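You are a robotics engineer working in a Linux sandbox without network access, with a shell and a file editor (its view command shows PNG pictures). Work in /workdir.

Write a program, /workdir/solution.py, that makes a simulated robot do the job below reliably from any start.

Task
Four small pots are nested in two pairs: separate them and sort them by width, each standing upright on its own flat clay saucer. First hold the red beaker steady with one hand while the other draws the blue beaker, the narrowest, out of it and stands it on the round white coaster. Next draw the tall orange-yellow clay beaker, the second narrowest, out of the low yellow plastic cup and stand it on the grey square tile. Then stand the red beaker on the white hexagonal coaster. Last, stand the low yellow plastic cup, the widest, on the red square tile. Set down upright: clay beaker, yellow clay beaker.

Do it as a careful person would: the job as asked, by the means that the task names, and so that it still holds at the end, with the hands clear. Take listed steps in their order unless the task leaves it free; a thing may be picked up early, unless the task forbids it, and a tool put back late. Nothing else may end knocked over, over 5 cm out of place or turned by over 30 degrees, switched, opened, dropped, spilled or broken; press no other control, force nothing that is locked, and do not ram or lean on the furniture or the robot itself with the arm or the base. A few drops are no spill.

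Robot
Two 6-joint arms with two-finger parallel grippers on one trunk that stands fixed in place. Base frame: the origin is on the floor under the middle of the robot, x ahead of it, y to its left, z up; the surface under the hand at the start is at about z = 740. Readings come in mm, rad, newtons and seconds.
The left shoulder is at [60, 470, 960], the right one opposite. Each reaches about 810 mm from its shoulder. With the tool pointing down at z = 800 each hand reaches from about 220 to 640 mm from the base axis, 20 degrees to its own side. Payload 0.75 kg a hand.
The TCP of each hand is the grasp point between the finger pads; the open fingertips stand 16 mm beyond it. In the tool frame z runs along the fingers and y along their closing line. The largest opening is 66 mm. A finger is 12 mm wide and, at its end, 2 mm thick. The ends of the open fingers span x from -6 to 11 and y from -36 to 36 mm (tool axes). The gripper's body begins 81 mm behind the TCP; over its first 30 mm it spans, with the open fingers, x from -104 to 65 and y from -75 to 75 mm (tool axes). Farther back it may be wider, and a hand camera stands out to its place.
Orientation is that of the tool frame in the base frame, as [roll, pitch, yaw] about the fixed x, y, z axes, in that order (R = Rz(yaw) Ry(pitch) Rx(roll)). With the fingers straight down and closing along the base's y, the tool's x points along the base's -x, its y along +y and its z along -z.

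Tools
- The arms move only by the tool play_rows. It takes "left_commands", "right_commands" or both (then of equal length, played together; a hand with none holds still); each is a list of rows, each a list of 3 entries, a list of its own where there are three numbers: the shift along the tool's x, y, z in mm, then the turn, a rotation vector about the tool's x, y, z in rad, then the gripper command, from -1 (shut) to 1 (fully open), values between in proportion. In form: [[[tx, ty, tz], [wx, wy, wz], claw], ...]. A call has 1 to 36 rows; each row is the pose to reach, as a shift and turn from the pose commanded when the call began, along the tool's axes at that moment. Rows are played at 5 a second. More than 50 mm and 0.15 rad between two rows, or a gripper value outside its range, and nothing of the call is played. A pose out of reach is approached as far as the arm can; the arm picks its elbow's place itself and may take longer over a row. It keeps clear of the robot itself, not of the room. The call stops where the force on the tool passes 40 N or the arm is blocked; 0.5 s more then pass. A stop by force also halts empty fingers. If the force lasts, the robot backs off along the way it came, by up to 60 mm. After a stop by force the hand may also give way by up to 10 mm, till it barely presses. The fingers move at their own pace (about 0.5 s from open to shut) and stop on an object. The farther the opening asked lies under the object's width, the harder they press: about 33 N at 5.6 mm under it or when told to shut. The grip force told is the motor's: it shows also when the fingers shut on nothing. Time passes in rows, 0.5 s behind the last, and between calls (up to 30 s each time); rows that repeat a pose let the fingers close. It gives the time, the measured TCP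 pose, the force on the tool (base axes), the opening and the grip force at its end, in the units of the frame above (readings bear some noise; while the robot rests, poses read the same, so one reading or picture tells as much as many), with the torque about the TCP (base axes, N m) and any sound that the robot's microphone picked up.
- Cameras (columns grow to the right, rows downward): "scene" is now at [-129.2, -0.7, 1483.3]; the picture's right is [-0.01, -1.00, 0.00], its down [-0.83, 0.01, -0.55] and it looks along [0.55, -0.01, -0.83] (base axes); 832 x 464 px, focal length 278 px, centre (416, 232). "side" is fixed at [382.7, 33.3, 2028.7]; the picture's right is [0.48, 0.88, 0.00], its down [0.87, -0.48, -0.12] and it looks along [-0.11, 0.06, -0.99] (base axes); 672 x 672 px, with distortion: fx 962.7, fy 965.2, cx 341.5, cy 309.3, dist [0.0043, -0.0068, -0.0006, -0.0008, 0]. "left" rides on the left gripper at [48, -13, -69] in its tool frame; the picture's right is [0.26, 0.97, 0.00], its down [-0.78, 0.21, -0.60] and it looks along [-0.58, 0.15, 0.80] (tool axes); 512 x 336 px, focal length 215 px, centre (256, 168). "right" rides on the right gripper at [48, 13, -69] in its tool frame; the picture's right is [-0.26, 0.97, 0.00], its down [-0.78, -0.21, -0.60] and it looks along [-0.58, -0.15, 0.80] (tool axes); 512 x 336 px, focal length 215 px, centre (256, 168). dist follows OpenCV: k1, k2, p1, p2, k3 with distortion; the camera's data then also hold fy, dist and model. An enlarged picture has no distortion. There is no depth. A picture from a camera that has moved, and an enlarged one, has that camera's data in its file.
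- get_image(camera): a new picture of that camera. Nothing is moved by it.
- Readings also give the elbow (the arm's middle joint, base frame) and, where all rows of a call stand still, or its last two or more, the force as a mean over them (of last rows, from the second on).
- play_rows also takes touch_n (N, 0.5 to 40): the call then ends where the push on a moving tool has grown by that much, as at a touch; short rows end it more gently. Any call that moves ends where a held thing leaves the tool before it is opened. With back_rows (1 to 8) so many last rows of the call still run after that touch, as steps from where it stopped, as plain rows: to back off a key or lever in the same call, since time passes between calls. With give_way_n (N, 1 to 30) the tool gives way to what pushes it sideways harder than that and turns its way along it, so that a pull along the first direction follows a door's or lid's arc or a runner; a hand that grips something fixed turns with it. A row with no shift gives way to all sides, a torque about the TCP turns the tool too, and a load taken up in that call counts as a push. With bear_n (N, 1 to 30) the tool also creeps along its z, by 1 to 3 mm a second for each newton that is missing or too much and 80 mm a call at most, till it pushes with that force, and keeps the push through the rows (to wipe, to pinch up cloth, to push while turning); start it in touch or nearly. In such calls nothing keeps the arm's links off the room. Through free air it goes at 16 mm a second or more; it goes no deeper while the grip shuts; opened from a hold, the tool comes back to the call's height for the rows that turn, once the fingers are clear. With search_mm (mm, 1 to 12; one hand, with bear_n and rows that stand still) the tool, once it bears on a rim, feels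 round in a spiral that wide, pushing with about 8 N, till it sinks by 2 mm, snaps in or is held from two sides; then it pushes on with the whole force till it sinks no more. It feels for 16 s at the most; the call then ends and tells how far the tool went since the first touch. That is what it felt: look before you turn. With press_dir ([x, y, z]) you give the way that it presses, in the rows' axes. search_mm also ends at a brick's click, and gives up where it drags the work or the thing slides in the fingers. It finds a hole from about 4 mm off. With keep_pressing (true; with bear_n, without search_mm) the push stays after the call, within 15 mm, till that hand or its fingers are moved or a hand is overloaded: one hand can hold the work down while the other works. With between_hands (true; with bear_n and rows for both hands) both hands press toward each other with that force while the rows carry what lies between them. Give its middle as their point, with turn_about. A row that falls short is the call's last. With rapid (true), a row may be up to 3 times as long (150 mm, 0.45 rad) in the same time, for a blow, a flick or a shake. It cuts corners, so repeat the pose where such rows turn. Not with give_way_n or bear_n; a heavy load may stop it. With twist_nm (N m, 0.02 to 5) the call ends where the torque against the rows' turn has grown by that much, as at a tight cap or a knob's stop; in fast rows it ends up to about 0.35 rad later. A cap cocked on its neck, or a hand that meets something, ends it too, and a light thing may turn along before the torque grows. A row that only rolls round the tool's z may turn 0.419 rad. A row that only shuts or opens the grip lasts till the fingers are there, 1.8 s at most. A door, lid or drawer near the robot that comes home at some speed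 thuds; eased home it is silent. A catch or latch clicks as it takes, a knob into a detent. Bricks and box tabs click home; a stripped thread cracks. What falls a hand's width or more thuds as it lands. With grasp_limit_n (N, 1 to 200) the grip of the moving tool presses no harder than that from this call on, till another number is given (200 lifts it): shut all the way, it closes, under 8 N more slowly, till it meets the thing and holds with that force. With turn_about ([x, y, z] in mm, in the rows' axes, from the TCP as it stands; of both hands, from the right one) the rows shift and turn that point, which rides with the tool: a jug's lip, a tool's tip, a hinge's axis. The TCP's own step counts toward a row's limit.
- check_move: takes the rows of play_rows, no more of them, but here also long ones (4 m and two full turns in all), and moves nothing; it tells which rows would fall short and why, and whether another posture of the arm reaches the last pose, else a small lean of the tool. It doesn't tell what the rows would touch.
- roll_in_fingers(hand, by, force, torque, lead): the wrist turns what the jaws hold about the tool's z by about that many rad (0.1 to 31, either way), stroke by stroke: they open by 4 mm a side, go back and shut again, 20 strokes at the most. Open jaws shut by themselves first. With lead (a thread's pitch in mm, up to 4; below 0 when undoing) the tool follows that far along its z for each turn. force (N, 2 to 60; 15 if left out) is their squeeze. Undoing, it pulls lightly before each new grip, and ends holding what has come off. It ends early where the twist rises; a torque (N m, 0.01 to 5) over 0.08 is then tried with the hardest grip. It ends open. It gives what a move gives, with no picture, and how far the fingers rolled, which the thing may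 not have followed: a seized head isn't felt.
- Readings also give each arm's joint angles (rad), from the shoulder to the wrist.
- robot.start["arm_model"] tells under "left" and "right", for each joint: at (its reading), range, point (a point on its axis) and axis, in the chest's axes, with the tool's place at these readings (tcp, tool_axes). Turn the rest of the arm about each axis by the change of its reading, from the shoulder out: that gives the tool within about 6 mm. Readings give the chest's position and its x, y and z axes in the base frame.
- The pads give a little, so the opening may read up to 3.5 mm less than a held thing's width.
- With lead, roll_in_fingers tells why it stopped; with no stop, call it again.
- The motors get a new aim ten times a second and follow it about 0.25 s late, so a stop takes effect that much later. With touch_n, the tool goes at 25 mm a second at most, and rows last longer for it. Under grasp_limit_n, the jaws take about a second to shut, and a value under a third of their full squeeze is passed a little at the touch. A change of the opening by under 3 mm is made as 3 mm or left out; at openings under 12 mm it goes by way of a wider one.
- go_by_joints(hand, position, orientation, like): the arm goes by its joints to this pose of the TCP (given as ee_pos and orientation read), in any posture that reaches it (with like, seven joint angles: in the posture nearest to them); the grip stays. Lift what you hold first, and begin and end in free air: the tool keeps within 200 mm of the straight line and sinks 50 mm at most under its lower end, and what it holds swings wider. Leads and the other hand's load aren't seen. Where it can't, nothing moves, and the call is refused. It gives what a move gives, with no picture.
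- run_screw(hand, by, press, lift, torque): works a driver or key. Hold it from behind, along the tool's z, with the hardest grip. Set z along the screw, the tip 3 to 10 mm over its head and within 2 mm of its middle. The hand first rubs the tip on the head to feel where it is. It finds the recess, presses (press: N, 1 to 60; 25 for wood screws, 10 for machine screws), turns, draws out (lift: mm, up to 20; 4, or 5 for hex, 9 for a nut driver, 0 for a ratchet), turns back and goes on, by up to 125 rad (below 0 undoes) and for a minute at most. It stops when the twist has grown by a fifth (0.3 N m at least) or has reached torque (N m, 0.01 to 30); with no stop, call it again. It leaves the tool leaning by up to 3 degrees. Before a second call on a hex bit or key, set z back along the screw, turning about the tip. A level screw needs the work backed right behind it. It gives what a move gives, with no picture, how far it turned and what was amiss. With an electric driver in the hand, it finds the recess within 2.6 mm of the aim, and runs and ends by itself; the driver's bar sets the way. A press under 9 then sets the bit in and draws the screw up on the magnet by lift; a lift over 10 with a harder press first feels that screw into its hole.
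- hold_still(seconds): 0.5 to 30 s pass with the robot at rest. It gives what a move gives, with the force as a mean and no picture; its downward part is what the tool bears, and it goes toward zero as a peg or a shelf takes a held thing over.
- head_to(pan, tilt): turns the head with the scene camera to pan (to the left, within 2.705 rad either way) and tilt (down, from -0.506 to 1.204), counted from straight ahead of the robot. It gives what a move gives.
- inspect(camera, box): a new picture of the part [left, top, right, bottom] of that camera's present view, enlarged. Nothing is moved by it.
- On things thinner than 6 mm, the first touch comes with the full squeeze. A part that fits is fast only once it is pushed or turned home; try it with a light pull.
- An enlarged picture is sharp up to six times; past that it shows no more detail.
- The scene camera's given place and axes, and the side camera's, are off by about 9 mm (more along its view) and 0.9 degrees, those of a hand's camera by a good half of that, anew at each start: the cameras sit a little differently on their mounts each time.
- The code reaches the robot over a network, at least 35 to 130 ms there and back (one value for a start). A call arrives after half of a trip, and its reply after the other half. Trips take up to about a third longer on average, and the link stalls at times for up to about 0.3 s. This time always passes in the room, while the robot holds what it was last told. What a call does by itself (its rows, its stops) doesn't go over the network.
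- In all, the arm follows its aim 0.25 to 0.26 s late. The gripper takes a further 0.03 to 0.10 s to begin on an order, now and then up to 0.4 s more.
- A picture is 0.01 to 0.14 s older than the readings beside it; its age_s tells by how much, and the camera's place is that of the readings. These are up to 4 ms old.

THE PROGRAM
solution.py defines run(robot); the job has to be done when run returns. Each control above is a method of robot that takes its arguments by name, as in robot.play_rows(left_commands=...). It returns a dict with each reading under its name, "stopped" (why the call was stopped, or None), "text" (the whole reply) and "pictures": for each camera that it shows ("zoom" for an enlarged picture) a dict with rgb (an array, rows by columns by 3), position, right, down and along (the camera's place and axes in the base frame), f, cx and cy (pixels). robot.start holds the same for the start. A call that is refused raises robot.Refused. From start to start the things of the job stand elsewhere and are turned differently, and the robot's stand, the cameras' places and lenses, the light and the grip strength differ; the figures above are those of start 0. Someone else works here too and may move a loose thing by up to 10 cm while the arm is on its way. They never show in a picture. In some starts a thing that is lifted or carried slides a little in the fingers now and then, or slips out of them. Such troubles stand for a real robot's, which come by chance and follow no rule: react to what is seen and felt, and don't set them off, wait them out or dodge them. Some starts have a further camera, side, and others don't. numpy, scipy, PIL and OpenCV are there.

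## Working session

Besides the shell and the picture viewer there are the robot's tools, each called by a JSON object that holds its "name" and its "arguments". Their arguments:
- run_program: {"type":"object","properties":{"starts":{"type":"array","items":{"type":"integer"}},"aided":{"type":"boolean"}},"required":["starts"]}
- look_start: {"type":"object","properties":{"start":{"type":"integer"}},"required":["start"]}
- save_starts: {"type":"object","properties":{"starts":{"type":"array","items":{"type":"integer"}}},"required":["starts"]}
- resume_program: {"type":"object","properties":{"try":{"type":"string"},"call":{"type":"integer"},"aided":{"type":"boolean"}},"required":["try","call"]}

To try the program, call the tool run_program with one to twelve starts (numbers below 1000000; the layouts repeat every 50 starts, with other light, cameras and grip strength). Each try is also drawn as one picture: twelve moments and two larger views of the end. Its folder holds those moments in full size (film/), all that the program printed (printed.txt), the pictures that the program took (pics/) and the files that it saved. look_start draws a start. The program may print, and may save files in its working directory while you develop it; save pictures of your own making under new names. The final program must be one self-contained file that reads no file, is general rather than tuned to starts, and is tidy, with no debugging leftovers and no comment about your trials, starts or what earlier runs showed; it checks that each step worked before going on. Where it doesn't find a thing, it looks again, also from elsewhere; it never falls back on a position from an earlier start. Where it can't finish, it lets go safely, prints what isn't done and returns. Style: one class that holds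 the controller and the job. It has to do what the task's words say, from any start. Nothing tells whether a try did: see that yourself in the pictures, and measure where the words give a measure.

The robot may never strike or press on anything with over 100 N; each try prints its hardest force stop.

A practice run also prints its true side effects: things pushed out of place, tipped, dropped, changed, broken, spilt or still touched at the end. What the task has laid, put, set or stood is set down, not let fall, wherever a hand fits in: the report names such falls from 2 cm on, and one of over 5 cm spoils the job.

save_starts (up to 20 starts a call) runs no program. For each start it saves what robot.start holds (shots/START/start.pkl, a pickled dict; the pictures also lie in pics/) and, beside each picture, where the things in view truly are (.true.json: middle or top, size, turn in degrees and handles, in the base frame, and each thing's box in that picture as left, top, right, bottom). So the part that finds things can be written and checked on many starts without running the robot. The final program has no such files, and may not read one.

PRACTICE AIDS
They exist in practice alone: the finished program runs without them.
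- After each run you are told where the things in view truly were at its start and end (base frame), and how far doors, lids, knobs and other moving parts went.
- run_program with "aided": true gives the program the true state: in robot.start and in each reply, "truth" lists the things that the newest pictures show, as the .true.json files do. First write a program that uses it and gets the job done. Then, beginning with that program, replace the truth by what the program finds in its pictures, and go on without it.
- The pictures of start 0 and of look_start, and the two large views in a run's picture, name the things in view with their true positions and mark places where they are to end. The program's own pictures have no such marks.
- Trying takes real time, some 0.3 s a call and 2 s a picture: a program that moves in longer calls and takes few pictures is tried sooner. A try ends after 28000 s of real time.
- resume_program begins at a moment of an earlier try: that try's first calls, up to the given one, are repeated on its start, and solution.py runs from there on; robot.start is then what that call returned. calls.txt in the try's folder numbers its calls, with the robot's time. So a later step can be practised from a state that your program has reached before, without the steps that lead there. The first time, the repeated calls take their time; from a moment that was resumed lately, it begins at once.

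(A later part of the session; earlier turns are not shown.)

```bash
cd /workdir && sed -n 1,480p sorter.py
```

```text
"""Take two nested pairs of pots apart and stand each pot on its own saucer.

The scene camera gives a top view of the bench. Matching the wood grain in the hand
cameras' pictures against it tells where the hands really are, which calibrates both arms
and all three cameras. Pots and saucers are located by fitting their outlines.
Lengths are in mm, angles in rad, and a pose is a 4 x 4 matrix.
"""
from contextlib import suppress
from itertools import product
from types import SimpleNamespace as Record

import cv2
import numpy as np
from scipy.ndimage import gaussian_filter1d
from scipy.spatial.transform import Rotation

BENCH = 740.0
SAUCER_HEIGHT = 7.0
AREA = np.array([[170, -430], [690, 530]])      # x, y corners of the part of the bench that is mapped
STRIP = np.array([[310, -150], [500, 450]])     # and of a part that is mostly bare wood
UP = np.array([0.0, 0.0, 1.0])

# profile: (radius, height) pairs; grips: height of the grasp above the foot, when free and when nested;
# floor: thickness of the bottom
POTS = {
    "blue": Record(label="blue beaker", saucer="round", outer="red", grips=(46, 62), floor=6,
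                   profile=[(20, 0), (21.2, 3), (21.9, 68), (20.6, 70.6)]),
    "orange": Record(label="orange-yellow clay beaker", saucer="grey", outer="yellow", grips=(38, 47), floor=6,
                     profile=[(22.6, 0), (24.3, 3), (24.9, 59), (23.7, 61.8)]),
    "red": Record(label="red beaker", saucer="hexagon", outer=None, grips=(29,), floor=6,
                  profile=[(25.3, 0), (26, 3), (27.4, 49), (27.3, 51.5), (26, 53)]),
    "yellow": Record(label="yellow plastic cup", saucer="tile", outer=None, grips=(22,), floor=4,
                     profile=[(28.6, 0), (30.7, 32.5)]),
}
# profile: the edge that shows best, as (radius of the corners, height) pairs
SAUCERS = {
    "round": Record(label="round white coaster", corners=48, profile=[(37.5, 5.8)]),
    "grey": Record(label="grey square tile", corners=4, profile=[(47.8, 5.8)]),
    "hexagon": Record(label="white hexagonal coaster", corners=6, profile=[(37.8, 5.8)]),
    "tile": Record(label="red square tile", corners=4, profile=[(40.5, 0), (40.5, 5.8)]),
}
THINGS = {**POTS, **SAUCERS}

SIDE = {"left": -1, "right": 1}                 # the arms are mirror images of each other
JOINTS = [0, 1, 3, 4, 5, 6]                     # the readings that belong to real joints
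OPEN = 66.0
PAD = np.array([3.0, 0.0, 7.0])                 # middle of the finger pads, in the tool frame
TRAVEL_HEIGHT = BENCH + 160
CARRY_HEIGHT = 28.0                             # over a saucer; leaves room for a pot to slide in the fingers
STANDOFF = 60.0
LIFT = 70.0
STRAIGHT = 0.999                                # cosine of the lean up to which a pot stands straight
LEANS = [([0.0], 1.0), ([np.pi / 2], 0.97), ([0.2, 0.55, 0.9, 1.25], 0.82)]   # standing, lying, leaning: how likely
ROUNDS = 24                                     # looks at the whole bench, each with one step of the job
PATIENCE = 6                                    # troubles in a row at which the job is given up
MIDDLE = np.array([340.0, 20.0, BENCH])         # where both hands reach well
STAND_FRONT, STAND_TOP = 175.0, 835.0           # the robot's own stand
CLUTTER_TOP = BENCH + 100                       # the tools and wares at the back of the bench
HEADINGS = np.radians(np.arange(-180, 180, 10))
TILTS = np.radians([10, 20, 30, 40, 50, 58, 64])
LYING_TILTS = np.radians([30, 40, 50, 58, 64, 77, 90, -40, -50, -58, -77, -90])   # below 0 the hand is rolled over
RISKY = 26.0                                    # cost of a plan from which on a detour is sought
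EASY_TILT = np.radians(30)
FRICTION = np.radians([0.18, 0.2, 0.35, 0.25, 0.22, 0.22])   # lag behind its command at which a joint starts to move
SHOULDER_LOAD = np.radians([0, 1.1, 0, 0, 0, 0])             # the shoulder's sag and further friction at full reach
PLAY = np.radians([0.08, 0.1, 0.12, 0.35, 0.4, 0.25])        # spread of what the readings miss
# x, y, z, radius of balls that cover the gripper, in the tool frame
GRIPPER = np.array(
    [[x, side * y, z, r] for side in (-1, 1)
     for x, y, z, r in ((3, 35, 11, 5), (2, 37, -8, 11), (0, 42, -32, 16), (0, 47, -60, 21))]
    + [[x, y, -99, 21] for x in (-16, 16) for y in (-56, -19, 19, 56)]
    + [[54, -12, -76, 14], [54, 12, -76, 14], [-90, 0, -116, 28], [-50, 0, -125, 25]]
    + [[0, 0, -150, 38], [0, 0, -200, 45]], float)
FINGER_BALLS = 8

# Parts of the calibration vector, and how uncertain it is at first.
SCENE = slice(0, 6)
OFFSET = {"left": slice(6, 12), "right": slice(12, 18)}
SLACK = {"left": slice(18, 24), "right": slice(24, 30)}
MOUNT = {"left": slice(30, 36), "right": slice(36, 42)}
SPREAD = np.r_[10, 10, 14, [0.012] * 3, np.radians([0.8, 0.7, 0.7, 2.5, 2.5, 2.5] * 2), PLAY, PLAY,
               ([5.0] * 3 + [0.005] * 3) * 2]


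class Trouble(Exception):
    """A step did not work out."""


# ---------------------------------------------------------------- geometry

def unit(vector):
    return vector / np.linalg.norm(vector)


def make_pose(position, rotation=np.eye(3)):
    pose = np.eye(4)
    pose[:3, :3], pose[:3, 3] = rotation, position
    return pose


def turn(vector):
    return cv2.Rodrigues(np.asarray(vector, float))[0]


def about_y(angle):
    return turn([0, angle, 0])


def about_z(angle):
    return turn([0, 0, angle])


def turn_between(first, second):
    """Rotation vector, in base axes, from one pose to another."""
    return Rotation.from_matrix(second[:3, :3] @ first[:3, :3].T).as_rotvec()


def small_pose(step):
    return make_pose(step[:3], turn(step[3:]))


def shifted(pose, shift):
    return make_pose(pose[:3, 3] + shift, pose[:3, :3])


def apart(first, second):
    """The distance between two poses, seen from above."""
    return np.linalg.norm(first[:2, 3] - second[:2, 3])


def raised(pose):
    return shifted(pose, UP * max(TRAVEL_HEIGHT - pose[2, 3], 0))


def spun(pose, like):
    """A pose, turned about its own z axis to be as like another as it can."""
    return make_pose(pose[:3, 3], Rotation.align_vectors([pose[:3, 2]], [like[:3, 2]])[0].as_matrix() @ like[:3, :3])


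def place(pose, points):
    return np.asarray(points, float) @ pose[:3, :3].T + pose[:3, 3]


def blend(first, second, share):
    return make_pose(first[:3, 3] + share * (second[:3, 3] - first[:3, 3]),
                     turn(share * turn_between(first, second)) @ first[:3, :3])


def pointing(point, heading, tilt):
    """Tool pose with the pads at a point and the fingers leaning from straight down toward a heading."""
    rotation = about_z(heading) @ about_y(np.pi - tilt)
    return make_pose(point - rotation @ PAD, rotation)


def surface(name):
    """Points whose hull is the shape of a thing, counted from the middle of its foot."""
    angles = np.linspace(0, 2 * np.pi, getattr(THINGS[name], "corners", 48), endpoint=False)
    return np.array([[r * np.cos(a), r * np.sin(a), z] for r, z in THINGS[name].profile for a in angles])


def radius(name):
    return max(r for r, _ in THINGS[name].profile)


def height(name):
    return THINGS[name].profile[-1][1]


def middle(name, pose):
    return place(pose, UP * height(name) / 2)


def leaning(direction, angle):
    """The rotation that leans a pot toward a direction, with its x axis pointing as far down as it can."""
    return about_z(direction) @ about_y(angle)


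def distance_to_pot(name, pose, points):
    local = place(np.linalg.inv(pose), points)
    out = np.hypot(local[..., 0], local[..., 1]) - radius(name)
    over = np.abs(local[..., 2] - height(name) / 2) - height(name) / 2
    return np.hypot(np.maximum(out, 0), np.maximum(over, 0)) + np.minimum(np.maximum(out, over), 0)


def body(tool, opening=OPEN):
    """Balls (x, y, z, radius) that cover a gripper."""
    centres = GRIPPER[:, :3].copy()
    centres[:FINGER_BALLS, 1] -= np.sign(centres[:FINGER_BALLS, 1]) * (OPEN - opening) / 2
    return np.c_[place(tool, centres), GRIPPER[:, 3]]


def ball_gaps(first, second):
    return np.linalg.norm(first[:, None, :3] - second[:, :3], axis=2) - first[:, 3:] - second[:, 3]


def risk(gaps):
    return np.sum((20 / gaps) ** 2) if np.min(gaps) > 4 else np.inf


def clash(first, second):
    """The risk that two grippers, given as balls, meet. The fingers are placed more exactly than the rest."""
    gaps = ball_gaps(first, second)
    fingers = (first[:, 3:] < 20) & (second[:, 3] < 20)
    return risk(np.array([gaps[fingers].min() * 1.5, gaps[~fingers].min() / 2]))


def robust_fit(residuals, start, mean, covariance, scale):
    """Gauss-Newton with a Gaussian prior; residuals far over `scale` count little. Gives value and covariance."""
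    prior = np.linalg.inv(covariance)
    steps = np.diag(np.sqrt(np.diag(covariance)) * 1e-3)
    value = start.copy()
    for _ in range(4):
        errors = residuals(value)
        slopes = np.array([(residuals(value + step) - errors) / step.sum() for step in steps])
        weighted = slopes / (1 + (errors / scale) ** 2)
        information = prior + weighted @ slopes.T
        value -= np.linalg.solve(information, weighted @ errors + prior @ (value - mean))
    return value, np.linalg.inv(information)


# ---------------------------------------------------------------- pictures

def make_view(picture, pose=None):
    if pose is None:
        axes = np.column_stack([picture["right"], picture["down"], picture["along"]])
        pose = make_pose(picture["position"], Rotation.from_matrix(axes).as_matrix())
    return Record(rgb=picture["rgb"], pose=pose, f=float(picture["f"]),
                  centre=np.array([picture["cx"], picture["cy"]]) - 0.5,
                  covered=np.zeros(picture["rgb"].shape[:2], bool), hand=None, doubt=0.0)


def seen_from(view, pose):
    return Record(**{**vars(view), "pose": pose})


def depth(view, points):
    return np.maximum((points - view.pose[:3, 3]) @ view.pose[:3, 2], 1.0)


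def project(view, points):
    local = (points - view.pose[:3, 3]) @ view.pose[:3, :3]
    return view.centre + view.f * local[..., :2] / np.maximum(local[..., 2:], 1.0)


def on_level(view, pixels, z):
    """Where the rays of some pixels meet the level z."""
    rays = (pixels - view.centre) / view.f @ view.pose[:3, :2].T + view.pose[:3, 2]
    return view.pose[:3, 3] + rays * (z - view.pose[2, 3]) / rays[..., 2:]


def sample(image, pixels, outside=0):
    pixels = np.array(pixels, np.float32, ndmin=3)
    return cv2.remap(image.astype(np.float32), pixels[..., 0], pixels[..., 1], cv2.INTER_LINEAR,
                     borderValue=outside)


def pixel_grid(shape):
    return np.dstack(np.meshgrid(np.arange(shape[1], dtype=float), np.arange(shape[0], dtype=float)))


def disc(size):
    return cv2.getStructuringElement(cv2.MORPH_ELLIPSE, (size, size))


def morph(mask, operation, size):
    return cv2.morphologyEx(mask.astype(np.uint8), operation, disc(size)) > 0


def top_view(views):
    """Join views taken from one point into one that looks straight down, at a pixel per mm of bench."""
    eye = views[0].pose[:3, 3]
    rows, columns = AREA[1] - AREA[0]
    top = Record(pose=make_pose(eye, [[0, 1, 0], [1, 0, 0], [0, 0, -1]]), f=eye[2] - BENCH,
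                 centre=(eye[:2] - AREA[0])[::-1], hand=None, doubt=0.0)
    ground = on_level(top, pixel_grid((rows, columns)), BENCH)
    total, weight = np.zeros((rows, columns, 3), np.float32), np.zeros((rows, columns), np.float32)
    for view in views:
        pixels = project(view, ground)
        share = sample(cv2.distanceTransform(np.pad(~view.covered, 1).astype(np.uint8), cv2.DIST_L2, 3)[1:-1, 1:-1],
                       pixels)
        share = np.clip(share - 1, 0, 30) * (depth(view, ground) > 10)
        total += sample(view.rgb, pixels) * share[..., None]
        weight += share
    top.rgb, top.covered = total / np.maximum(weight, 1e-6)[..., None], weight == 0
    return top


def log_tones(rgb):
    smooth = cv2.GaussianBlur(rgb.astype(np.float32), (0, 0), 0.7) + 8
    return np.log(np.dstack([smooth[..., 0] / smooth[..., 1], smooth[..., 2] / smooth[..., 1], smooth.mean(2)]))


def wood_tone(tones, colour):
    """Median tones of the pixels that have about the given colour and are not dark."""
    near = (np.abs(tones[..., :2] - colour) < [0.11, 0.2]).all(-1) & (tones[..., 2] > 4.1)
    return np.median(tones[near], 0) if near.sum() > 500 else np.array([*colour, 4.8])


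def wood_colour(view):
    """The colour that a camera gives to the bench, as log(red / green) and log(blue / green)."""
    points = np.dstack([*np.meshgrid(*np.linspace(*STRIP, 100).T), np.full((100, 100), BENCH)])
    pixels, tones = project(view, points), log_tones(view.rgb)
    shown = sample(view.covered, pixels, 1) == 0
    if shown.sum() < 200:
        raise Trouble("the bench does not show")
    return wood_tone(tones, np.median(sample(tones, pixels)[shown], 0)[:2])[:2]


def read_colours(view, colour, arms=0):
    """Add to a view: for each thing a signal that falls across its outline, the bare wood, and what is hidden.

    `colour` is that of the wood. `arms` is 1 where the fingers may show, and 2 for the rest of the arms, which glints.
    """
    tones = log_tones(view.rgb)
    red, blue, light = np.moveaxis(tones - [*colour, wood_tone(tones, colour)[2]], 2, 0).astype(np.float32)
    warm = (red + 0.1 * blue - 0.03) / 0.16
    glare = np.clip((view.rgb[..., 0] - 232.0) / 8, 0, 2) * (blue > -1.1)   # too bright to tell orange from yellow
    signal = {"blue": (blue - red) / 1.1, "red": (red + 0.3 * blue) / 0.55,
              "orange": np.minimum(-blue / 0.6, 0.5 + warm + glare), "yellow": np.minimum(-blue / 0.8, 0.5 - warm)}
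    signal = {name: np.clip(value, 0, 1) for name, value in signal.items()}
    view.paint = {name: value > 0.7 for name, value in signal.items()}
    painted = np.any(list(view.paint.values()), 0)
    white = (light + 1.5 * blue) / 0.6
    view.signal = {**signal, "tile": signal["red"], "round": white, "hexagon": white, "grey": light / 0.25}
    view.paint["tile"] = view.paint["red"]
    view.paint["round"] = view.paint["hexagon"] = (white > 0.35) & (blue > 0.08) & ~painted
    view.paint["grey"] = (np.abs(light) < 0.45) & (np.abs(blue - 0.07) < 0.11) & (red < 0.03)
    robot = (((blue > 0.12) & ((light < -0.45) | (arms == 2))) | (light < np.where(arms, -0.35, -1.0))) & ~painted
    view.hidden = morph(morph(robot, cv2.MORPH_OPEN, 7) | view.covered, cv2.MORPH_DILATE, 5)
    wood = (np.abs(red) < 0.11) & (np.abs(blue) < 0.2) & (light > -0.75) & (light < 0.6)
    view.wood = morph(morph(wood, cv2.MORPH_CLOSE, 3) & ~view.hidden, cv2.MORPH_ERODE, 7)
    view.light = light
    return view


def grain(light, mask):
    """The fine pattern of the masked pixels, at even contrast."""
    mask = mask.astype(np.float32)

    def mean(image, sigma):
        return cv2.GaussianBlur(image * mask, (0, 0), sigma) / (cv2.GaussianBlur(mask, (0, 0), sigma) + 1e-4)

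    detail = mean(light, 1.0) - mean(light, 5.0)
    return detail * mask / np.sqrt(mean(detail ** 2, 12.0) + 2e-5)


def match_patches(pattern, mask, reference, half, reach):
    """Pixels of patches in a pattern, and where each fits the reference best, to a fraction of a pixel."""
    pairs = []
    for row, column in product(*(range(half, size - half, half) for size in mask.shape)):
        window = np.s_[row - half:row + half, column - half:column + half]
        if not mask[row, column] or mask[window].mean() < 0.7:
            continue
        top, left = max(row - half - reach, 0), max(column - half - reach, 0)
        scores = cv2.matchTemplate(reference[top:row + half + reach, left:column + half + reach], pattern[window],
                                   cv2.TM_CCORR) / ((pattern[window] ** 2).sum() + 1e-6)
        i, j = np.unravel_index(scores.argmax(), scores.shape)
        if scores[i, j] > 0.3 and 0 < i < scores.shape[0] - 1 and 0 < j < scores.shape[1] - 1:
            peak = [(a - c) / (2 * (a - 2 * b + c) - 1e-9)
                    for a, b, c in (scores[i, j - 1:j + 2], scores[i - 1:i + 2, j])]
            pairs.append([column, row, left + half + j + peak[0], top + half + i + peak[1]])
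    pairs = np.array(pairs, float).reshape(-1, 4)
    return pairs[:, :2].copy(), pairs[:, 2:].copy()


def outline(view, points, count):
    """Evenly spaced points round the outline of a convex body, and their outward normals in the picture."""
    pixels = project(view, points)
    first = cv2.convexHull(pixels.astype(np.float32), returnPoints=False)[:, 0]
    second = np.roll(first, -1)
    edges = pixels[second] - pixels[first]
    lengths = np.linalg.norm(edges, axis=1) + 1e-9
    ends = np.cumsum(lengths)
    marks = (np.arange(count) + 0.5) * ends[-1] / count
    index = np.searchsorted(ends, marks)
    back = ((ends[index] - marks) / lengths[index])[:, None]
    normals = (edges / lengths[:, None])[index][:, ::-1] * [1, -1]
    return points[first[index]] * back + points[second[index]] * (1 - back), normals


def find_edges(signal, pixels, normals, scale, reach):
    """Where along each normal the signal falls most steeply (in mm, at `scale` pixels per mm), and by how much."""
    offsets = np.arange(-reach - 2, reach + 2.01, 0.25)
    profiles = sample(signal, pixels[:, None] + (normals * scale[:, None])[:, None] * offsets[:, None])
    falls = -gaussian_filter1d(profiles, 3, axis=1, order=1)[:, 8:-8] * 10
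    best = (falls * np.exp(-0.5 * (offsets[8:-8] / (1.2 * reach)) ** 2)).argmax(1)
    return offsets[8:-8][best], falls[np.arange(len(best)), best]


def finger_outline(side, width):
    """Corners of a finger's end as the hand camera sees it, from its back over the tip to its pad."""
    corners = np.array([[12.1, 10.1, -4.16], [8.55, 0.16, 15.84], [-1.9, 0.16, 15.84], [-12.05, 2.81, -14.16]])
    return (corners + [0, width / 2, 0]) * [1, side, 1]


class PotSorter:
    """Holds the robot, what is known of the bench, and the job."""

    def __init__(self, robot):
        self.robot = robot
        self.readings = robot.start
        self.arms = {hand: self.read_arm(hand) for hand in SIDE}
        self.calibration, self.covariance = np.zeros(len(SPREAD)), np.diag(SPREAD ** 2)
        self.calibrated = False
        self.wood = {}          # the colour of the bench in each camera
        self.scene = None       # the scene camera's whole view, with its pose as read
        self.map = None         # top view of the bench that the hand pictures are matched against
        self.bench = None       # the newest top view
        self.poses = {}         # pose of the foot of each thing that has been found
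        self.lifted = set()     # the pots that have been lifted and not set down: carried or dropped
        self.setbacks = []      # the poses of the tools at each trouble since a step last worked

    # ------------------------------------------------------------ the arms

    def read_arm(self, hand):
        model = self.readings["arm_model"][hand]
        points = np.array(model["point"]) + self.readings["chest position"]
        upper = points[3] - points[1]
        lean = np.arctan2(upper[:2] @ np.cross(model["axis"][1], UP)[:2], upper[2]) - model["at"][1]
        side = SIDE[hand]
        axes = Rotation.from_matrix([[-0.256 * side, -0.776, -0.577], [0.967, -0.205 * side, -0.153 * side],
                                     [0, -0.597, 0.802]]).as_matrix()
        return Record(shoulder=points[1], upper=np.linalg.norm(upper), lean=lean,
                      forearm=np.linalg.norm(points[5] - points[3]),
                      hand=np.linalg.norm(np.subtract(model["tcp"], model["point"][5])),
                      limits=np.array(model["range"])[JOINTS], camera=make_pose([47.8, 12.7 * side, -69.5], axes),
                      opening=OPEN, load=None, grip=None, rescues=0)

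    def joints(self, hand):
        return np.array(self.readings[hand + "_joint angles"])[JOINTS]

    def bias(self, hand, calibration=None):
        """What has to be added to the joint readings to get the true angles."""
        calibration = self.calibration if calibration is None else calibration
        return calibration[OFFSET[hand]] + calibration[SLACK[hand]]

    def forward(self, hand, q):
        """Tool pose and elbow position for joint angles."""
        arm, side = self.arms[hand], SIDE[hand]
        waist = about_z(side * q[0])
        elbow = arm.shoulder + waist @ about_y(q[1] + arm.lean) @ UP * arm.upper
        forearm = waist @ about_y(q[1] + q[2])
        tool = forearm @ about_z(side * q[3]) @ about_y(q[4]) @ about_z(side * q[5])
        return make_pose(elbow + forearm[:, 2] * arm.forearm + tool[:, 2] * arm.hand, tool), elbow

    def inverse(self, hand, pose):
        """Joint angles, elbow up and wrist bent down, for a tool pose or the nearest one within reach."""
        arm, side = self.arms[hand], SIDE[hand]
        wrist = pose[:3, 3] - pose[:3, 2] * arm.hand - arm.shoulder
        cosine = (wrist @ wrist - arm.upper ** 2 - arm.forearm ** 2) / (2 * arm.upper * arm.forearm)
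        bend = np.arccos(np.clip(cosine, -1, 1))
        upper = (np.arctan2(np.hypot(*wrist[:2]), wrist[2])
                 - np.arctan2(arm.forearm * np.sin(bend), arm.upper + arm.forearm * np.cos(bend)))
        heading = np.arctan2(wrist[1], wrist[0])
        rest = (about_z(heading) @ about_y(upper + bend)).T @ pose[:3, :3]
        return np.array([side * heading, upper - arm.lean, bend + arm.lean, side * np.arctan2(rest[1, 2], rest[0, 2]),
                         np.arccos(np.clip(rest[2, 2], -1, 1)), side * np.arctan2(rest[2, 1], -rest[2, 0])])

    def tool(self, hand, calibration=None):
        """Where the tool truly is."""
        return self.forward(hand, self.joints(hand) + self.bias(hand, calibration))[0]

    def play(self, hand, targets):
        """Run an arm through joint readings.

        The commands lead each joint by what its friction takes, and end without that lead, so that it doesn't creep on.
        """
        def load(q):
            return SHOULDER_LOAD * (0.77 * np.sin(q[1] + arm.lean) + 0.38 * np.sin(q[1] + q[2]))

        arm, before = self.arms[hand], self.joints(hand)
        commands, last, lead = [], before, np.zeros(6)
        for q in targets + targets[-1:] * 2:
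            friction = FRICTION + load(q)
            lead = np.clip(lead + np.clip(10 * (q - last), -0.025, 0.025), -friction, friction)
            commands.append(q - load(q) + lead)
            last = q
        origin = np.linalg.inv(self.forward(hand, before - load(before))[0])
        rows = [origin @ self.forward(hand, q)[0] for q in commands + [last - load(last)]]
        claw = 2 * arm.opening / OPEN - 1
```

```bash
cd /workdir && sed -n 480,900p sorter.py
```

```text
        claw = 2 * arm.opening / OPEN - 1
        rows = [[row[:3, 3].tolist(), turn_between(np.eye(4), row).tolist(), claw] for row in rows]
        self.readings = self.robot.play_rows(**{hand + "_commands": rows})
        self.loosen(hand, np.linalg.norm(self.joints(hand) - before))
        if self.readings["stopped"]:
            raise Trouble(f"the {hand} arm was stopped: {self.readings['stopped']}")

    def loosen(self, hand, travel):
        """The farther an arm has moved, the less is known of the slack in its joints."""
        kept = np.ones(len(self.calibration))
        kept[SLACK[hand]] = np.exp(-travel / 0.8)
        self.calibration *= kept
        self.covariance *= np.outer(kept, kept)
        self.covariance[SLACK[hand], SLACK[hand]] += np.diag(PLAY ** 2 * (1 - kept[SLACK[hand]] ** 2))

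    def between(self, hand, first, second, shares):
        """Poses on the straight line between two. Where the shortest turn would jerk a joint, all turn evenly."""
        start, end = self.inverse(hand, first), self.inverse(hand, second)
        poses = [blend(first, second, share) for share in shares]
        if np.abs(end - start).max() > 1.5:
            shortest = [self.inverse(hand, blend(first, second, share)) for share in np.linspace(0, 1, 9)]
            if np.abs(np.diff(shortest, axis=0)).max() > 0.7:
                for pose, share in zip(poses, shares):
                    pose[:3, :3] = self.forward(hand, start + share * (end - start))[0][:3, :3]
        return poses

    def route(self, hand, first, second, speed):
        """Poses a row apart from one pose to another, easing in and out."""
        coarse = self.between(hand, first, second, np.linspace(0, 1, 9))
        angle = 8 * max(np.linalg.norm(turn_between(*pair)) for pair in zip(coarse, coarse[1:]))
        seconds = max(np.linalg.norm(second[:3, 3] - first[:3, 3]) / speed, angle / 0.4)
        shares = np.linspace(0, 1, int(seconds * 5) + 2)[1:]
        return self.between(hand, first, second, shares - 0.03 * np.sin(2 * np.pi * shares))

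    def move(self, hand, *poses, speed=120.0):
        """Go straight from pose to pose."""
        path = [step for pair in zip([self.tool(hand), *poses], poses) for step in self.route(hand, *pair, speed)]
        targets = [self.inverse(hand, pose) - self.bias(hand) for pose in path]
        for part in np.array_split(targets, len(targets) // 33 + 1):
            self.play(hand, list(part))

    def settle(self, hand, pose):
        """Work off what friction has left of the way to a pose; the last bit with the wrist, which sticks least."""
        wrist = make_pose(-self.arms[hand].hand * UP)
        for _ in range(6):
            tool = self.tool(hand)
            error = (pose[:3, 3] - tool[:3, 3]) @ tool[:3, :3]
            if (np.abs(error) < [1.2, 0.7, 3.0]).all():
                return
            target = pose
            if (np.abs(error) < [6.0, 5.0, 3.0]).all():
                target = tool @ wrist @ make_pose(0, turn(np.cross(UP, error) / -wrist[2, 3])) @ np.linalg.inv(wrist)
            self.play(hand, [self.inverse(hand, target) - self.bias(hand)])

    def set_fingers(self, hand, opening):
        self.arms[hand].opening = opening
        row = [[0, 0, 0], [0, 0, 0], 2 * opening / OPEN - 1]
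        self.readings = self.robot.play_rows(**{hand + "_commands": [row] * 5})

    def travel(self, hand, pose):
        """Go to a pose by way of a height at which nothing on the bench can be met."""
        self.move(hand, raised(self.tool(hand)), raised(pose), pose)

    def park(self, hand):
        """Put a hand aside, out of the scene camera's view of the bench."""
        pose = self.parking(hand)
        if np.linalg.norm(self.tool(hand)[:3, 3] - pose[:3, 3]) > 30:
            self.travel(hand, pose)

    # ------------------------------------------------------------ the cameras

    def zoom(self, point, focal):
        """An enlarged scene picture round a point."""
        size = np.array(self.scene.rgb.shape[1::-1])
        half = size / 2 * self.scene.f / focal
        centre = np.clip(project(self.scene, np.asarray(point, float)), half, size - half)
        box = np.r_[centre - half, centre + half].round().astype(int).tolist()
        view = make_view(self.robot.inspect(camera="scene", box=box)["pictures"]["zoom"])
        return seen_from(view, view.pose @ small_pose(self.calibration[SCENE]))

    def read_scene(self, view):
        """Read the colours of a view of the scene camera, minding where the arms are in it."""
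        arms = np.zeros(view.covered.shape, np.uint8)
        for hand, arm in self.arms.items():
            tool, elbow = self.forward(hand, self.joints(hand) + self.bias(hand))
            forearm = np.linspace(place(tool, -arm.hand * UP), elbow, 15)
            balls = np.r_[body(tool, self.readings[hand + "_width"]), np.c_[forearm, np.full(15, 30)]]
            for index, ball in enumerate(balls):
                centre, size = project(view, ball[:3]), (ball[3] + 5) * view.f / depth(view, ball[:3])
                cv2.circle(arms, centre.astype(int).tolist(), int(size), 1 if index < FINGER_BALLS else 2, -1)
        return read_colours(view, self.wood["scene"], arms)

    def bench_view(self):
        """A top view of the whole bench."""
        (near, right), (far, left) = AREA
        spots = product(near + (far - near) * np.array([0.26, 0.66]), right + (left - right) * np.array([0.27, 0.73]))
        view = top_view([self.zoom([x, y, BENCH], 1350) for x, y in spots])
        self.wood["scene"] = wood_colour(view)
        return self.read_scene(view)

    def camera(self, hand, calibration=None):
        calibration = self.calibration if calibration is None else calibration
        return self.tool(hand, calibration) @ self.arms[hand].camera @ small_pose(calibration[MOUNT[hand]])

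    def hand_view(self, hand):
        """A hand camera's picture, placed by the wood grain in it where enough of that shows."""
        view = make_view(self.robot.get_image(camera=hand)["pictures"][hand], self.camera(hand))
        for side in (-1, 1):
            corners = project(view, place(self.tool(hand), finger_outline(side, self.readings[hand + "_width"])))
            corners[[0, 3]] += 12 * (corners[[0, 3]] - corners[[1, 2]])
            view.covered |= cv2.fillPoly(np.zeros(view.covered.shape, np.uint8), [corners.astype(np.int32)], 1) > 0
        if hand not in self.wood:
            self.wood[hand] = wood_colour(view)
        read_colours(view, self.wood[hand])
        view.matched = self.match_grain(hand, view)
        view.hand, view.doubt = hand, 1.0 if view.matched else 4.0
        return seen_from(view, self.camera(hand))

    def match_grain(self, hand, view):
        """Improve the calibration so that the bench in a hand picture lies on the map. Tells whether it did."""
        def map_points(pixels, calibration):
            correction = self.scene.pose @ small_pose(calibration[SCENE]) @ np.linalg.inv(self.scene.pose)
            return on_level(seen_from(self.map, correction @ self.map.pose), pixels, BENCH)

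        def residuals(calibration):
            seen = on_level(seen_from(view, self.camera(hand, calibration)), pixels, BENCH)
            return ((seen - map_points(found, calibration))[:, :2] / noise).ravel()

        estimate, grid = self.calibration, pixel_grid(self.map.wood.shape)
        rough = np.trace(self.covariance[OFFSET[hand], OFFSET[hand]]) > np.radians(2) ** 2
        for half, reach, scale in [(20, 45, 4.0), (16, 10, 2.0), (14, 3, 1.0)][0 if rough else 1:]:
            placed, ground = seen_from(view, self.camera(hand, estimate)), map_points(grid, estimate)
            distance = np.linalg.norm(ground - placed.pose[:3, 3], axis=2)
            blur = depth(placed, ground) * distance / (view.f * (placed.pose[2, 3] - BENCH))
            source = project(placed, ground)
            mask = (sample(view.wood, source) > 0.9) & (depth(placed, ground) > 10) & (blur < 3.5)
            patches, found = match_patches(grain(sample(view.light, source), mask), mask, self.map.grain, half, reach)
            if len(patches) < 12:
                return False
            if reach > 3:
                agree = cv2.estimateAffine2D(patches, found, ransacReprojThreshold=scale + 1, maxIters=3000)[1][:, 0]
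                patches, found = patches[agree > 0], found[agree > 0]
            columns, rows = patches.astype(int).T
            pixels, noise = source[rows, columns], np.outer(distance[rows, columns] / 200 + 0.3, [0.5, 1.0])
            estimate, covariance = robust_fit(residuals, estimate, self.calibration, self.covariance, scale)
        close = (np.abs(residuals(estimate)).reshape(-1, 2) < 1.2).all(1)
        if close.sum() < 12 or close.mean() < 0.6:
            return False
        self.calibration, self.covariance = estimate, covariance
        return True

    def match_fingers(self, hand, views):
        """Find how a hand camera sits on its mount from the outline of the open fingers. Tells whether it did."""
        def mounted(calibration):
            return seen_from(views[0], self.arms[hand].camera @ small_pose(calibration[MOUNT[hand]]))

        def residuals(calibration):
            return ((project(mounted(calibration), points) - edges) * normals).sum(1)[strong] / 1.5

        points, along = [], []
        for side in (-1, 1):
            corners = finger_outline(side, OPEN)
            for first, second, count in zip(corners, corners[1:], (14, 6, 16)):
                points += [first + share * (second - first) for share in np.linspace(0.2, 0.8, count)]
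                along += [side * (second - first) / 100] * count
        points, along = np.array(points), np.array(along)
        light = np.mean([view.rgb.mean(2) for view in views], 0)
        dark = -light / np.percentile(light, 80)
        estimate, view = self.calibration.copy(), mounted(self.calibration)
        normals = (project(view, points + along) - project(view, points))[:, ::-1] * [-1, 1]
        normals /= np.linalg.norm(normals, axis=1)[:, None]
        shifts = np.array(list(product(np.arange(-15, 15.1, 1.5), repeat=3)))
        tried = project(view, points - shifts[:, None] @ view.pose[:3, :3].T)
        contrast = np.minimum(sample(dark, tried - 4 * normals) - sample(dark, tried + 4 * normals), 0.3)
        estimate[MOUNT[hand]][:3] += shifts[contrast.sum(1).argmax()]
        for reach in (3.0, 2.0, 1.0):
            pixels = project(mounted(estimate), points)
            offsets, falls = find_edges(dark, pixels, normals, np.full(len(points), 2.0), reach)
            edges, strong = pixels + 2 * offsets[:, None] * normals, falls > 0.12
            estimate, covariance = robust_fit(residuals, estimate, self.calibration, self.covariance, reach)
        if (np.abs(residuals(estimate)) < 0.7).sum() < 0.7 * len(points):
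            return False
        self.calibration, self.covariance = estimate, covariance
        return True

    def calibrate(self):
        """Map the bench, then let each hand look at it from several postures."""
        self.calibration, self.covariance, self.wood = np.zeros(len(SPREAD)), np.diag(SPREAD ** 2), {}
        self.readings = self.robot.head_to(pan=0.08, tilt=0.95)
        self.scene = make_view(self.robot.get_image(camera="scene")["pictures"]["scene"])
        self.map = self.bench_view()
        self.map.grain = grain(self.map.light, self.map.wood)
        postures = [(340, 200, 0.0, 0.0), (380, 150, 1.4, 0.3), (340, 80, 0.9, 0.6), (400, 130, -0.4, -0.1),
                    (330, 140, 0.5, 0.0), (420, 220, 1.2, 0.2), (300, 100, 0.2, 0.3)]
        for hand, side in SIDE.items():
            views = []
            for x, aside, heading, tilt in postures:
                self.travel(hand, pointing(np.array([x, 40 - side * aside, TRAVEL_HEIGHT]), side * heading, tilt))
                views.append(self.hand_view(hand))
                if sum(view.matched for view in views) >= 4 and self.match_fingers(hand, views):
                    break
            else:
                raise Trouble(f"the {hand} hand could not be calibrated")
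            self.park(hand)
        self.calibrated = True

    # ------------------------------------------------------------ finding things

    def visible(self, name, view, points, normals):
        """Which points of a thing's outline a view shows."""
        pixels, scale = project(view, points), view.f / depth(view, points)
        probes = pixels[:, None] + (normals * scale[:, None])[:, None] * np.array([[-2.5], [0], [2.5]])
        clear = (sample(view.hidden, probes, 1) < 0.5).all(1)
        foreign = np.any([view.paint[pot] for pot in POTS], 0) & ~view.paint[name]
        clear &= sample(foreign, probes)[:, 0] < 0.5
        behind = on_level(view, probes[:, 2], BENCH + SAUCER_HEIGHT)
        for other in SAUCERS.keys() & self.poses.keys() - {name}:
            if view.paint[other] is view.paint[name]:
                clear &= ((np.linalg.norm(behind - self.poses[other][:3, 3], axis=1) > radius(other) + 5)
                          | (sample(view.paint[other], probes)[:, 2] < 0.5))
        toward = view.pose[:3, 3] - points
        toward /= np.linalg.norm(toward, axis=1)[:, None]
        rays = points[:, None] + toward[:, None] * np.arange(0, 150, 1.5)[:, None]
        rays = np.where(((rays - view.pose[:3, 3]) * toward[:, None]).sum(2)[..., None] < 0, rays, view.pose[:3, 3])
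        for other in POTS.keys() & self.poses.keys() - {name}:
            clear &= distance_to_pot(other, self.poses[other], rays).min(1) > 1.5
        return clear

    def fit(self, name, pose, views, spread, reach=10.0):
        """Fit a thing's outline in some views, from a pose that is uncertain by `spread` (shifts, then turns).

        Gives the pose, how many outlines' worth of it the views show, which share of that lies on edges,
        and the nudge that makes a hand's view agree with the others.
        """
        def moved(step):
            return make_pose(pivot + step[:3], turn(step[3:6])) @ shifted(pose, -pivot)

        def nudged(view, step):
            return seen_from(view, shifted(view.pose, view.doubt * step[6:]))

        def residuals(step):
            return np.concatenate([((project(nudged(view, step), place(moved(step), local)) - edges) * weights).sum(1)
                                   for view, local, edges, weights in matches]) / noise

        step, count, noise, shape, pivot = np.zeros(9), 96, 3.0, surface(name), middle(name, pose)
        prior = np.diag(np.r_[np.maximum(spread, 1e-5), 1, 1, 1] ** 2)
        for reach in (reach, reach * 0.6, 3.0, 2.0, 2.0):
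            matches, shown = [], 0
            for view in views:
                placed = nudged(view, step)
                points, normals = outline(placed, place(moved(step), shape), count)
                clear = self.visible(name, placed, points, normals)
                if not clear.any():
                    continue
                points, normals = points[clear], normals[clear]
                pixels, scale = project(placed, points), view.f / depth(placed, points)
                offsets, falls = find_edges(view.signal[name], pixels, normals, scale, reach)
                edges, weights = pixels + (offsets * scale)[:, None] * normals, normals / scale[:, None]
                inside = sample(view.signal[name], [edges - mm * scale[:, None] * normals for mm in (1.2, 2.5)])
                good = (falls > 0.25) & ((inside.max(0) > 0.5) | (name in SAUCERS))
                matches.append((view, place(np.linalg.inv(moved(step)), points[good]), edges[good], weights[good]))
                shown += clear.sum()
            if sum(len(match[1]) for match in matches) < 6:
                return Record(pose=pose, shown=shown / count, support=0.0, nudge=np.zeros(3))
            step = robust_fit(residuals, step, np.zeros(9), prior, reach / 2 / noise)[0]
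        return Record(pose=moved(step), shown=shown / count, nudge=step[6:],
                      support=(np.abs(residuals(step)) * noise < 1.5).sum() / shown)

    def fit_resting(self, name, pose, views, reach=10.0):
        """Fit a thing at rest. Unless it leans, it can only have slid or turned on the bench."""
        if pose[2, 2] > STRAIGHT:
            spread = [12, 12, 0, 0, 0, 0.2 * (name in SAUCERS)]
        elif abs(pose[2, 2]) < 0.01:
            spread = [12, 12, 3, 0, 0, 0.2]
        else:
            spread = [12, 12, 4, 0.15, 0.15, 0.15]
        return self.fit(name, pose, views, spread, reach)

    def adopt(self, name, result, views):
        """Take over what a fit has found."""
        self.poses[name] = result.pose
        for view in views:
            if view.hand:
                tool = self.tool(view.hand)
                self.calibration[SLACK[view.hand]] += (self.inverse(view.hand, shifted(tool, view.doubt * result.nudge))
                                                       - self.inverse(view.hand, tool))
                view.pose = self.camera(view.hand)

    def best_spots(self, name, pose, view, box, count):
        """Slide a thing's outline over a box (left, top, right, bottom) of a top view; the best poses and scores."""
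        points, normals = outline(view, place(pose, surface(name)), 48)
        anchor, margin = project(view, pose[:3, 3]), 150
        signal = np.pad(np.where(view.hidden, np.nan, view.signal[name]), margin, constant_values=np.nan)
        left, top = np.maximum(box[:2], 0).astype(int) + margin
        right, bottom = np.minimum(box[2:], view.hidden.shape[::-1]).astype(int) + margin
        scores = 0
        for offset, normal in zip(project(view, points) - anchor, normals):
            inner, outer = (signal[top + j:bottom + j:2, left + i:right + i:2] for i, j in
                            np.clip(offset + [-2.5 * normal, 2.5 * normal], -margin, margin).round().astype(int))
            scores = scores + np.nan_to_num(np.clip(inner - outer, -0.3, 0.6))
        scores, spots = np.array(scores, np.float32), []
        for _ in range(count * (scores.size > 0)):
            row, column = np.unravel_index(scores.argmax(), scores.shape)
            pixel = np.array([left + 2 * column, top + 2 * row], float) - margin
            spots.append((scores[row, column], make_pose(on_level(view, pixel, pose[2, 3]), pose[:3, :3])))
            scores[max(row - 10, 0):row + 10, max(column - 10, 0):column + 10] = -np.inf
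        return spots

    def attitudes(self, name, pixel, view, leans):
        """Poses of a pot at rest with its middle at a pixel and its axis leaning any way by one of some angles."""
        poses = [make_pose(0, leaning(direction, lean)) for lean in leans
                 for direction in np.linspace(0, 2 * np.pi, 1 + int(15 * np.sin(lean) ** 0.7), endpoint=False)]
        point = on_level(view, pixel, BENCH + 30)
        return [self.grounded(name, shifted(pose, point - middle(name, pose)), view) for pose in poses]

    def guesses(self, name, view, leans):
        """Likely poses of a thing in a top view."""
        spots = []
        if name in SAUCERS:
            for angle in np.arange(0, 2 * np.pi / SAUCERS[name].corners, 0.14):
                pose = make_pose([*AREA.mean(0), BENCH], about_z(angle))
                spots += self.best_spots(name, pose, view, np.r_[0, 0, view.hidden.shape[::-1]], 3)
        else:
            paint = morph(view.paint[name], cv2.MORPH_OPEN, 3)
            _, _, stats, blobs = cv2.connectedComponentsWithStats(paint.astype(np.uint8))
            for blob in blobs[1:][stats[1:, cv2.CC_STAT_AREA] > 120]:
                for pose in self.attitudes(name, blob, view, leans):
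                    anchor = project(view, pose[:3, 3])
                    spots += self.best_spots(name, pose, view, np.r_[anchor - 70, anchor + 70], 2)
        return [pose for _, pose in sorted(spots, key=lambda spot: -spot[0])[:8]]

    def near(self, pose, names, distance):
        """Whether any of some things is known to be within a distance of a pose."""
        return any(apart(pose, self.poses[name]) < distance for name in names if name in self.poses)

    def grounded(self, name, pose, view):
        """A pot's pose, slid along the line of sight till the pot rests on what is under it."""
        level = BENCH
        if pose[2, 2] > STRAIGHT:
            level += SAUCER_HEIGHT * self.near(pose, SAUCERS, 30)
        outer = POTS[name].outer
        if pose[2, 2] > 0.9 and outer in self.poses and self.upright(outer) and apart(pose, self.poses[outer]) < 9:
            level = self.poses[outer][2, 3] + POTS[outer].floor
        level += pose[2, 3] - place(pose, surface(name))[:, 2].min()
        return make_pose(on_level(view, project(view, pose[:3, 3]), level), pose[:3, :3])

    def filled(self, name, pose, view, mask):
        """The share of the visible inside of a thing's outline that a mask covers."""
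        points = outline(view, place(pose, surface(name)), 32)[0]
        points = np.vstack([points.mean(0) + share * (points - points.mean(0)) for share in (0.3, 0.55, 0.8)])
        clear = self.visible(name, view, points, np.zeros((len(points), 2)))
        return sample(mask, project(view, points))[0][clear].mean() if clear.sum() > 5 else 1.0

    def candidates(self, name, view):
        """Places where a top view may show a thing, with scores.

        It speaks for a pot if it stands in another or on a saucer. Pots that lean or lie count only if none stands,
        and less while none has been dropped.
        """
        found = []
        for leans, weight in LEANS:
            weight *= 1.0 if leans == [0] or self.lifted else 0.8
            for pose in self.guesses(name, view, leans):
                result = self.fit_resting(name, pose, [view], 5.0)
                score = weight * result.support * min(result.shown / 0.6, 1)
                score *= self.filled(name, result.pose, view, view.paint[name]) ** 0.5
                if result.support > 0.6 and result.shown > 0.3 and score > 0.4:
                    if name in POTS and leans == [0] and self.grounded(name, result.pose, view)[2, 3] > BENCH + 1:
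                        score += 0.25
                    found.append(Record(name=name, pose=result.pose, score=score))
            if name in SAUCERS or any(candidate.score > 0.85 for candidate in found):
                break
        return found

    def search(self, view):
        """Look for all that is missing in a top view, the outer pots first. No two saucers can lie at one place."""
        for names in (("red", "yellow"), ("blue", "orange"), SAUCERS):
            found = [candidate for name in names if name not in self.poses for candidate in self.candidates(name, view)]
            for best in sorted(found, key=lambda candidate: -candidate.score):
                taken = best.name in SAUCERS and self.near(best.pose, SAUCERS, 45)
                if best.name not in self.poses and not taken:
                    self.poses[best.name] = best.pose

    def track(self, name, views):
        """Correct the pose of a thing at rest. Tells whether it is still about where it was."""
        result = self.fit_resting(name, self.poses[name], views)
        if result.shown > 0.12 and result.support < 0.55:
            return False
        if result.shown > 0.3:
            self.adopt(name, result, views)
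        return True

    def resting(self):
        """The names of the things that have been found and are not being carried, outer pots first."""
        carried = [arm.load for arm in self.arms.values()]
        return [name for name in (*reversed(POTS), *SAUCERS) if name in self.poses and name not in carried]

    def update(self, view):
        """Check everything against a top view, and search it for what has moved or is missing."""
        for name in self.resting():
            loaded = name in SAUCERS and self.near(self.poses[name], POTS, 15)
            if not self.track(name, [view]) and not loaded:
                del self.poses[name]
        self.search(view)
        for name in self.resting() * 2:
            if name in POTS:
                self.poses[name] = self.grounded(name, self.poses[name], view)
            self.track(name, [view])

    def missing(self):
        return [name for name in THINGS if name not in self.poses]

    def survey(self):
        """Find everything on the bench, from above and, for what doesn't show there, with the hand cameras."""
        self.bench = self.bench_view()
        self.update(self.bench)
        lookouts = [(260, 300, 0.0), (330, 200, 1.2), (260, 40, 0.0), (330, 120, 2.0), (340, 200, -0.8)]
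        for hand, side in SIDE.items():
            for x, aside, heading in lookouts:
                if self.missing():
                    point = np.array([x, 40 - side * aside, TRAVEL_HEIGHT + 40])
```

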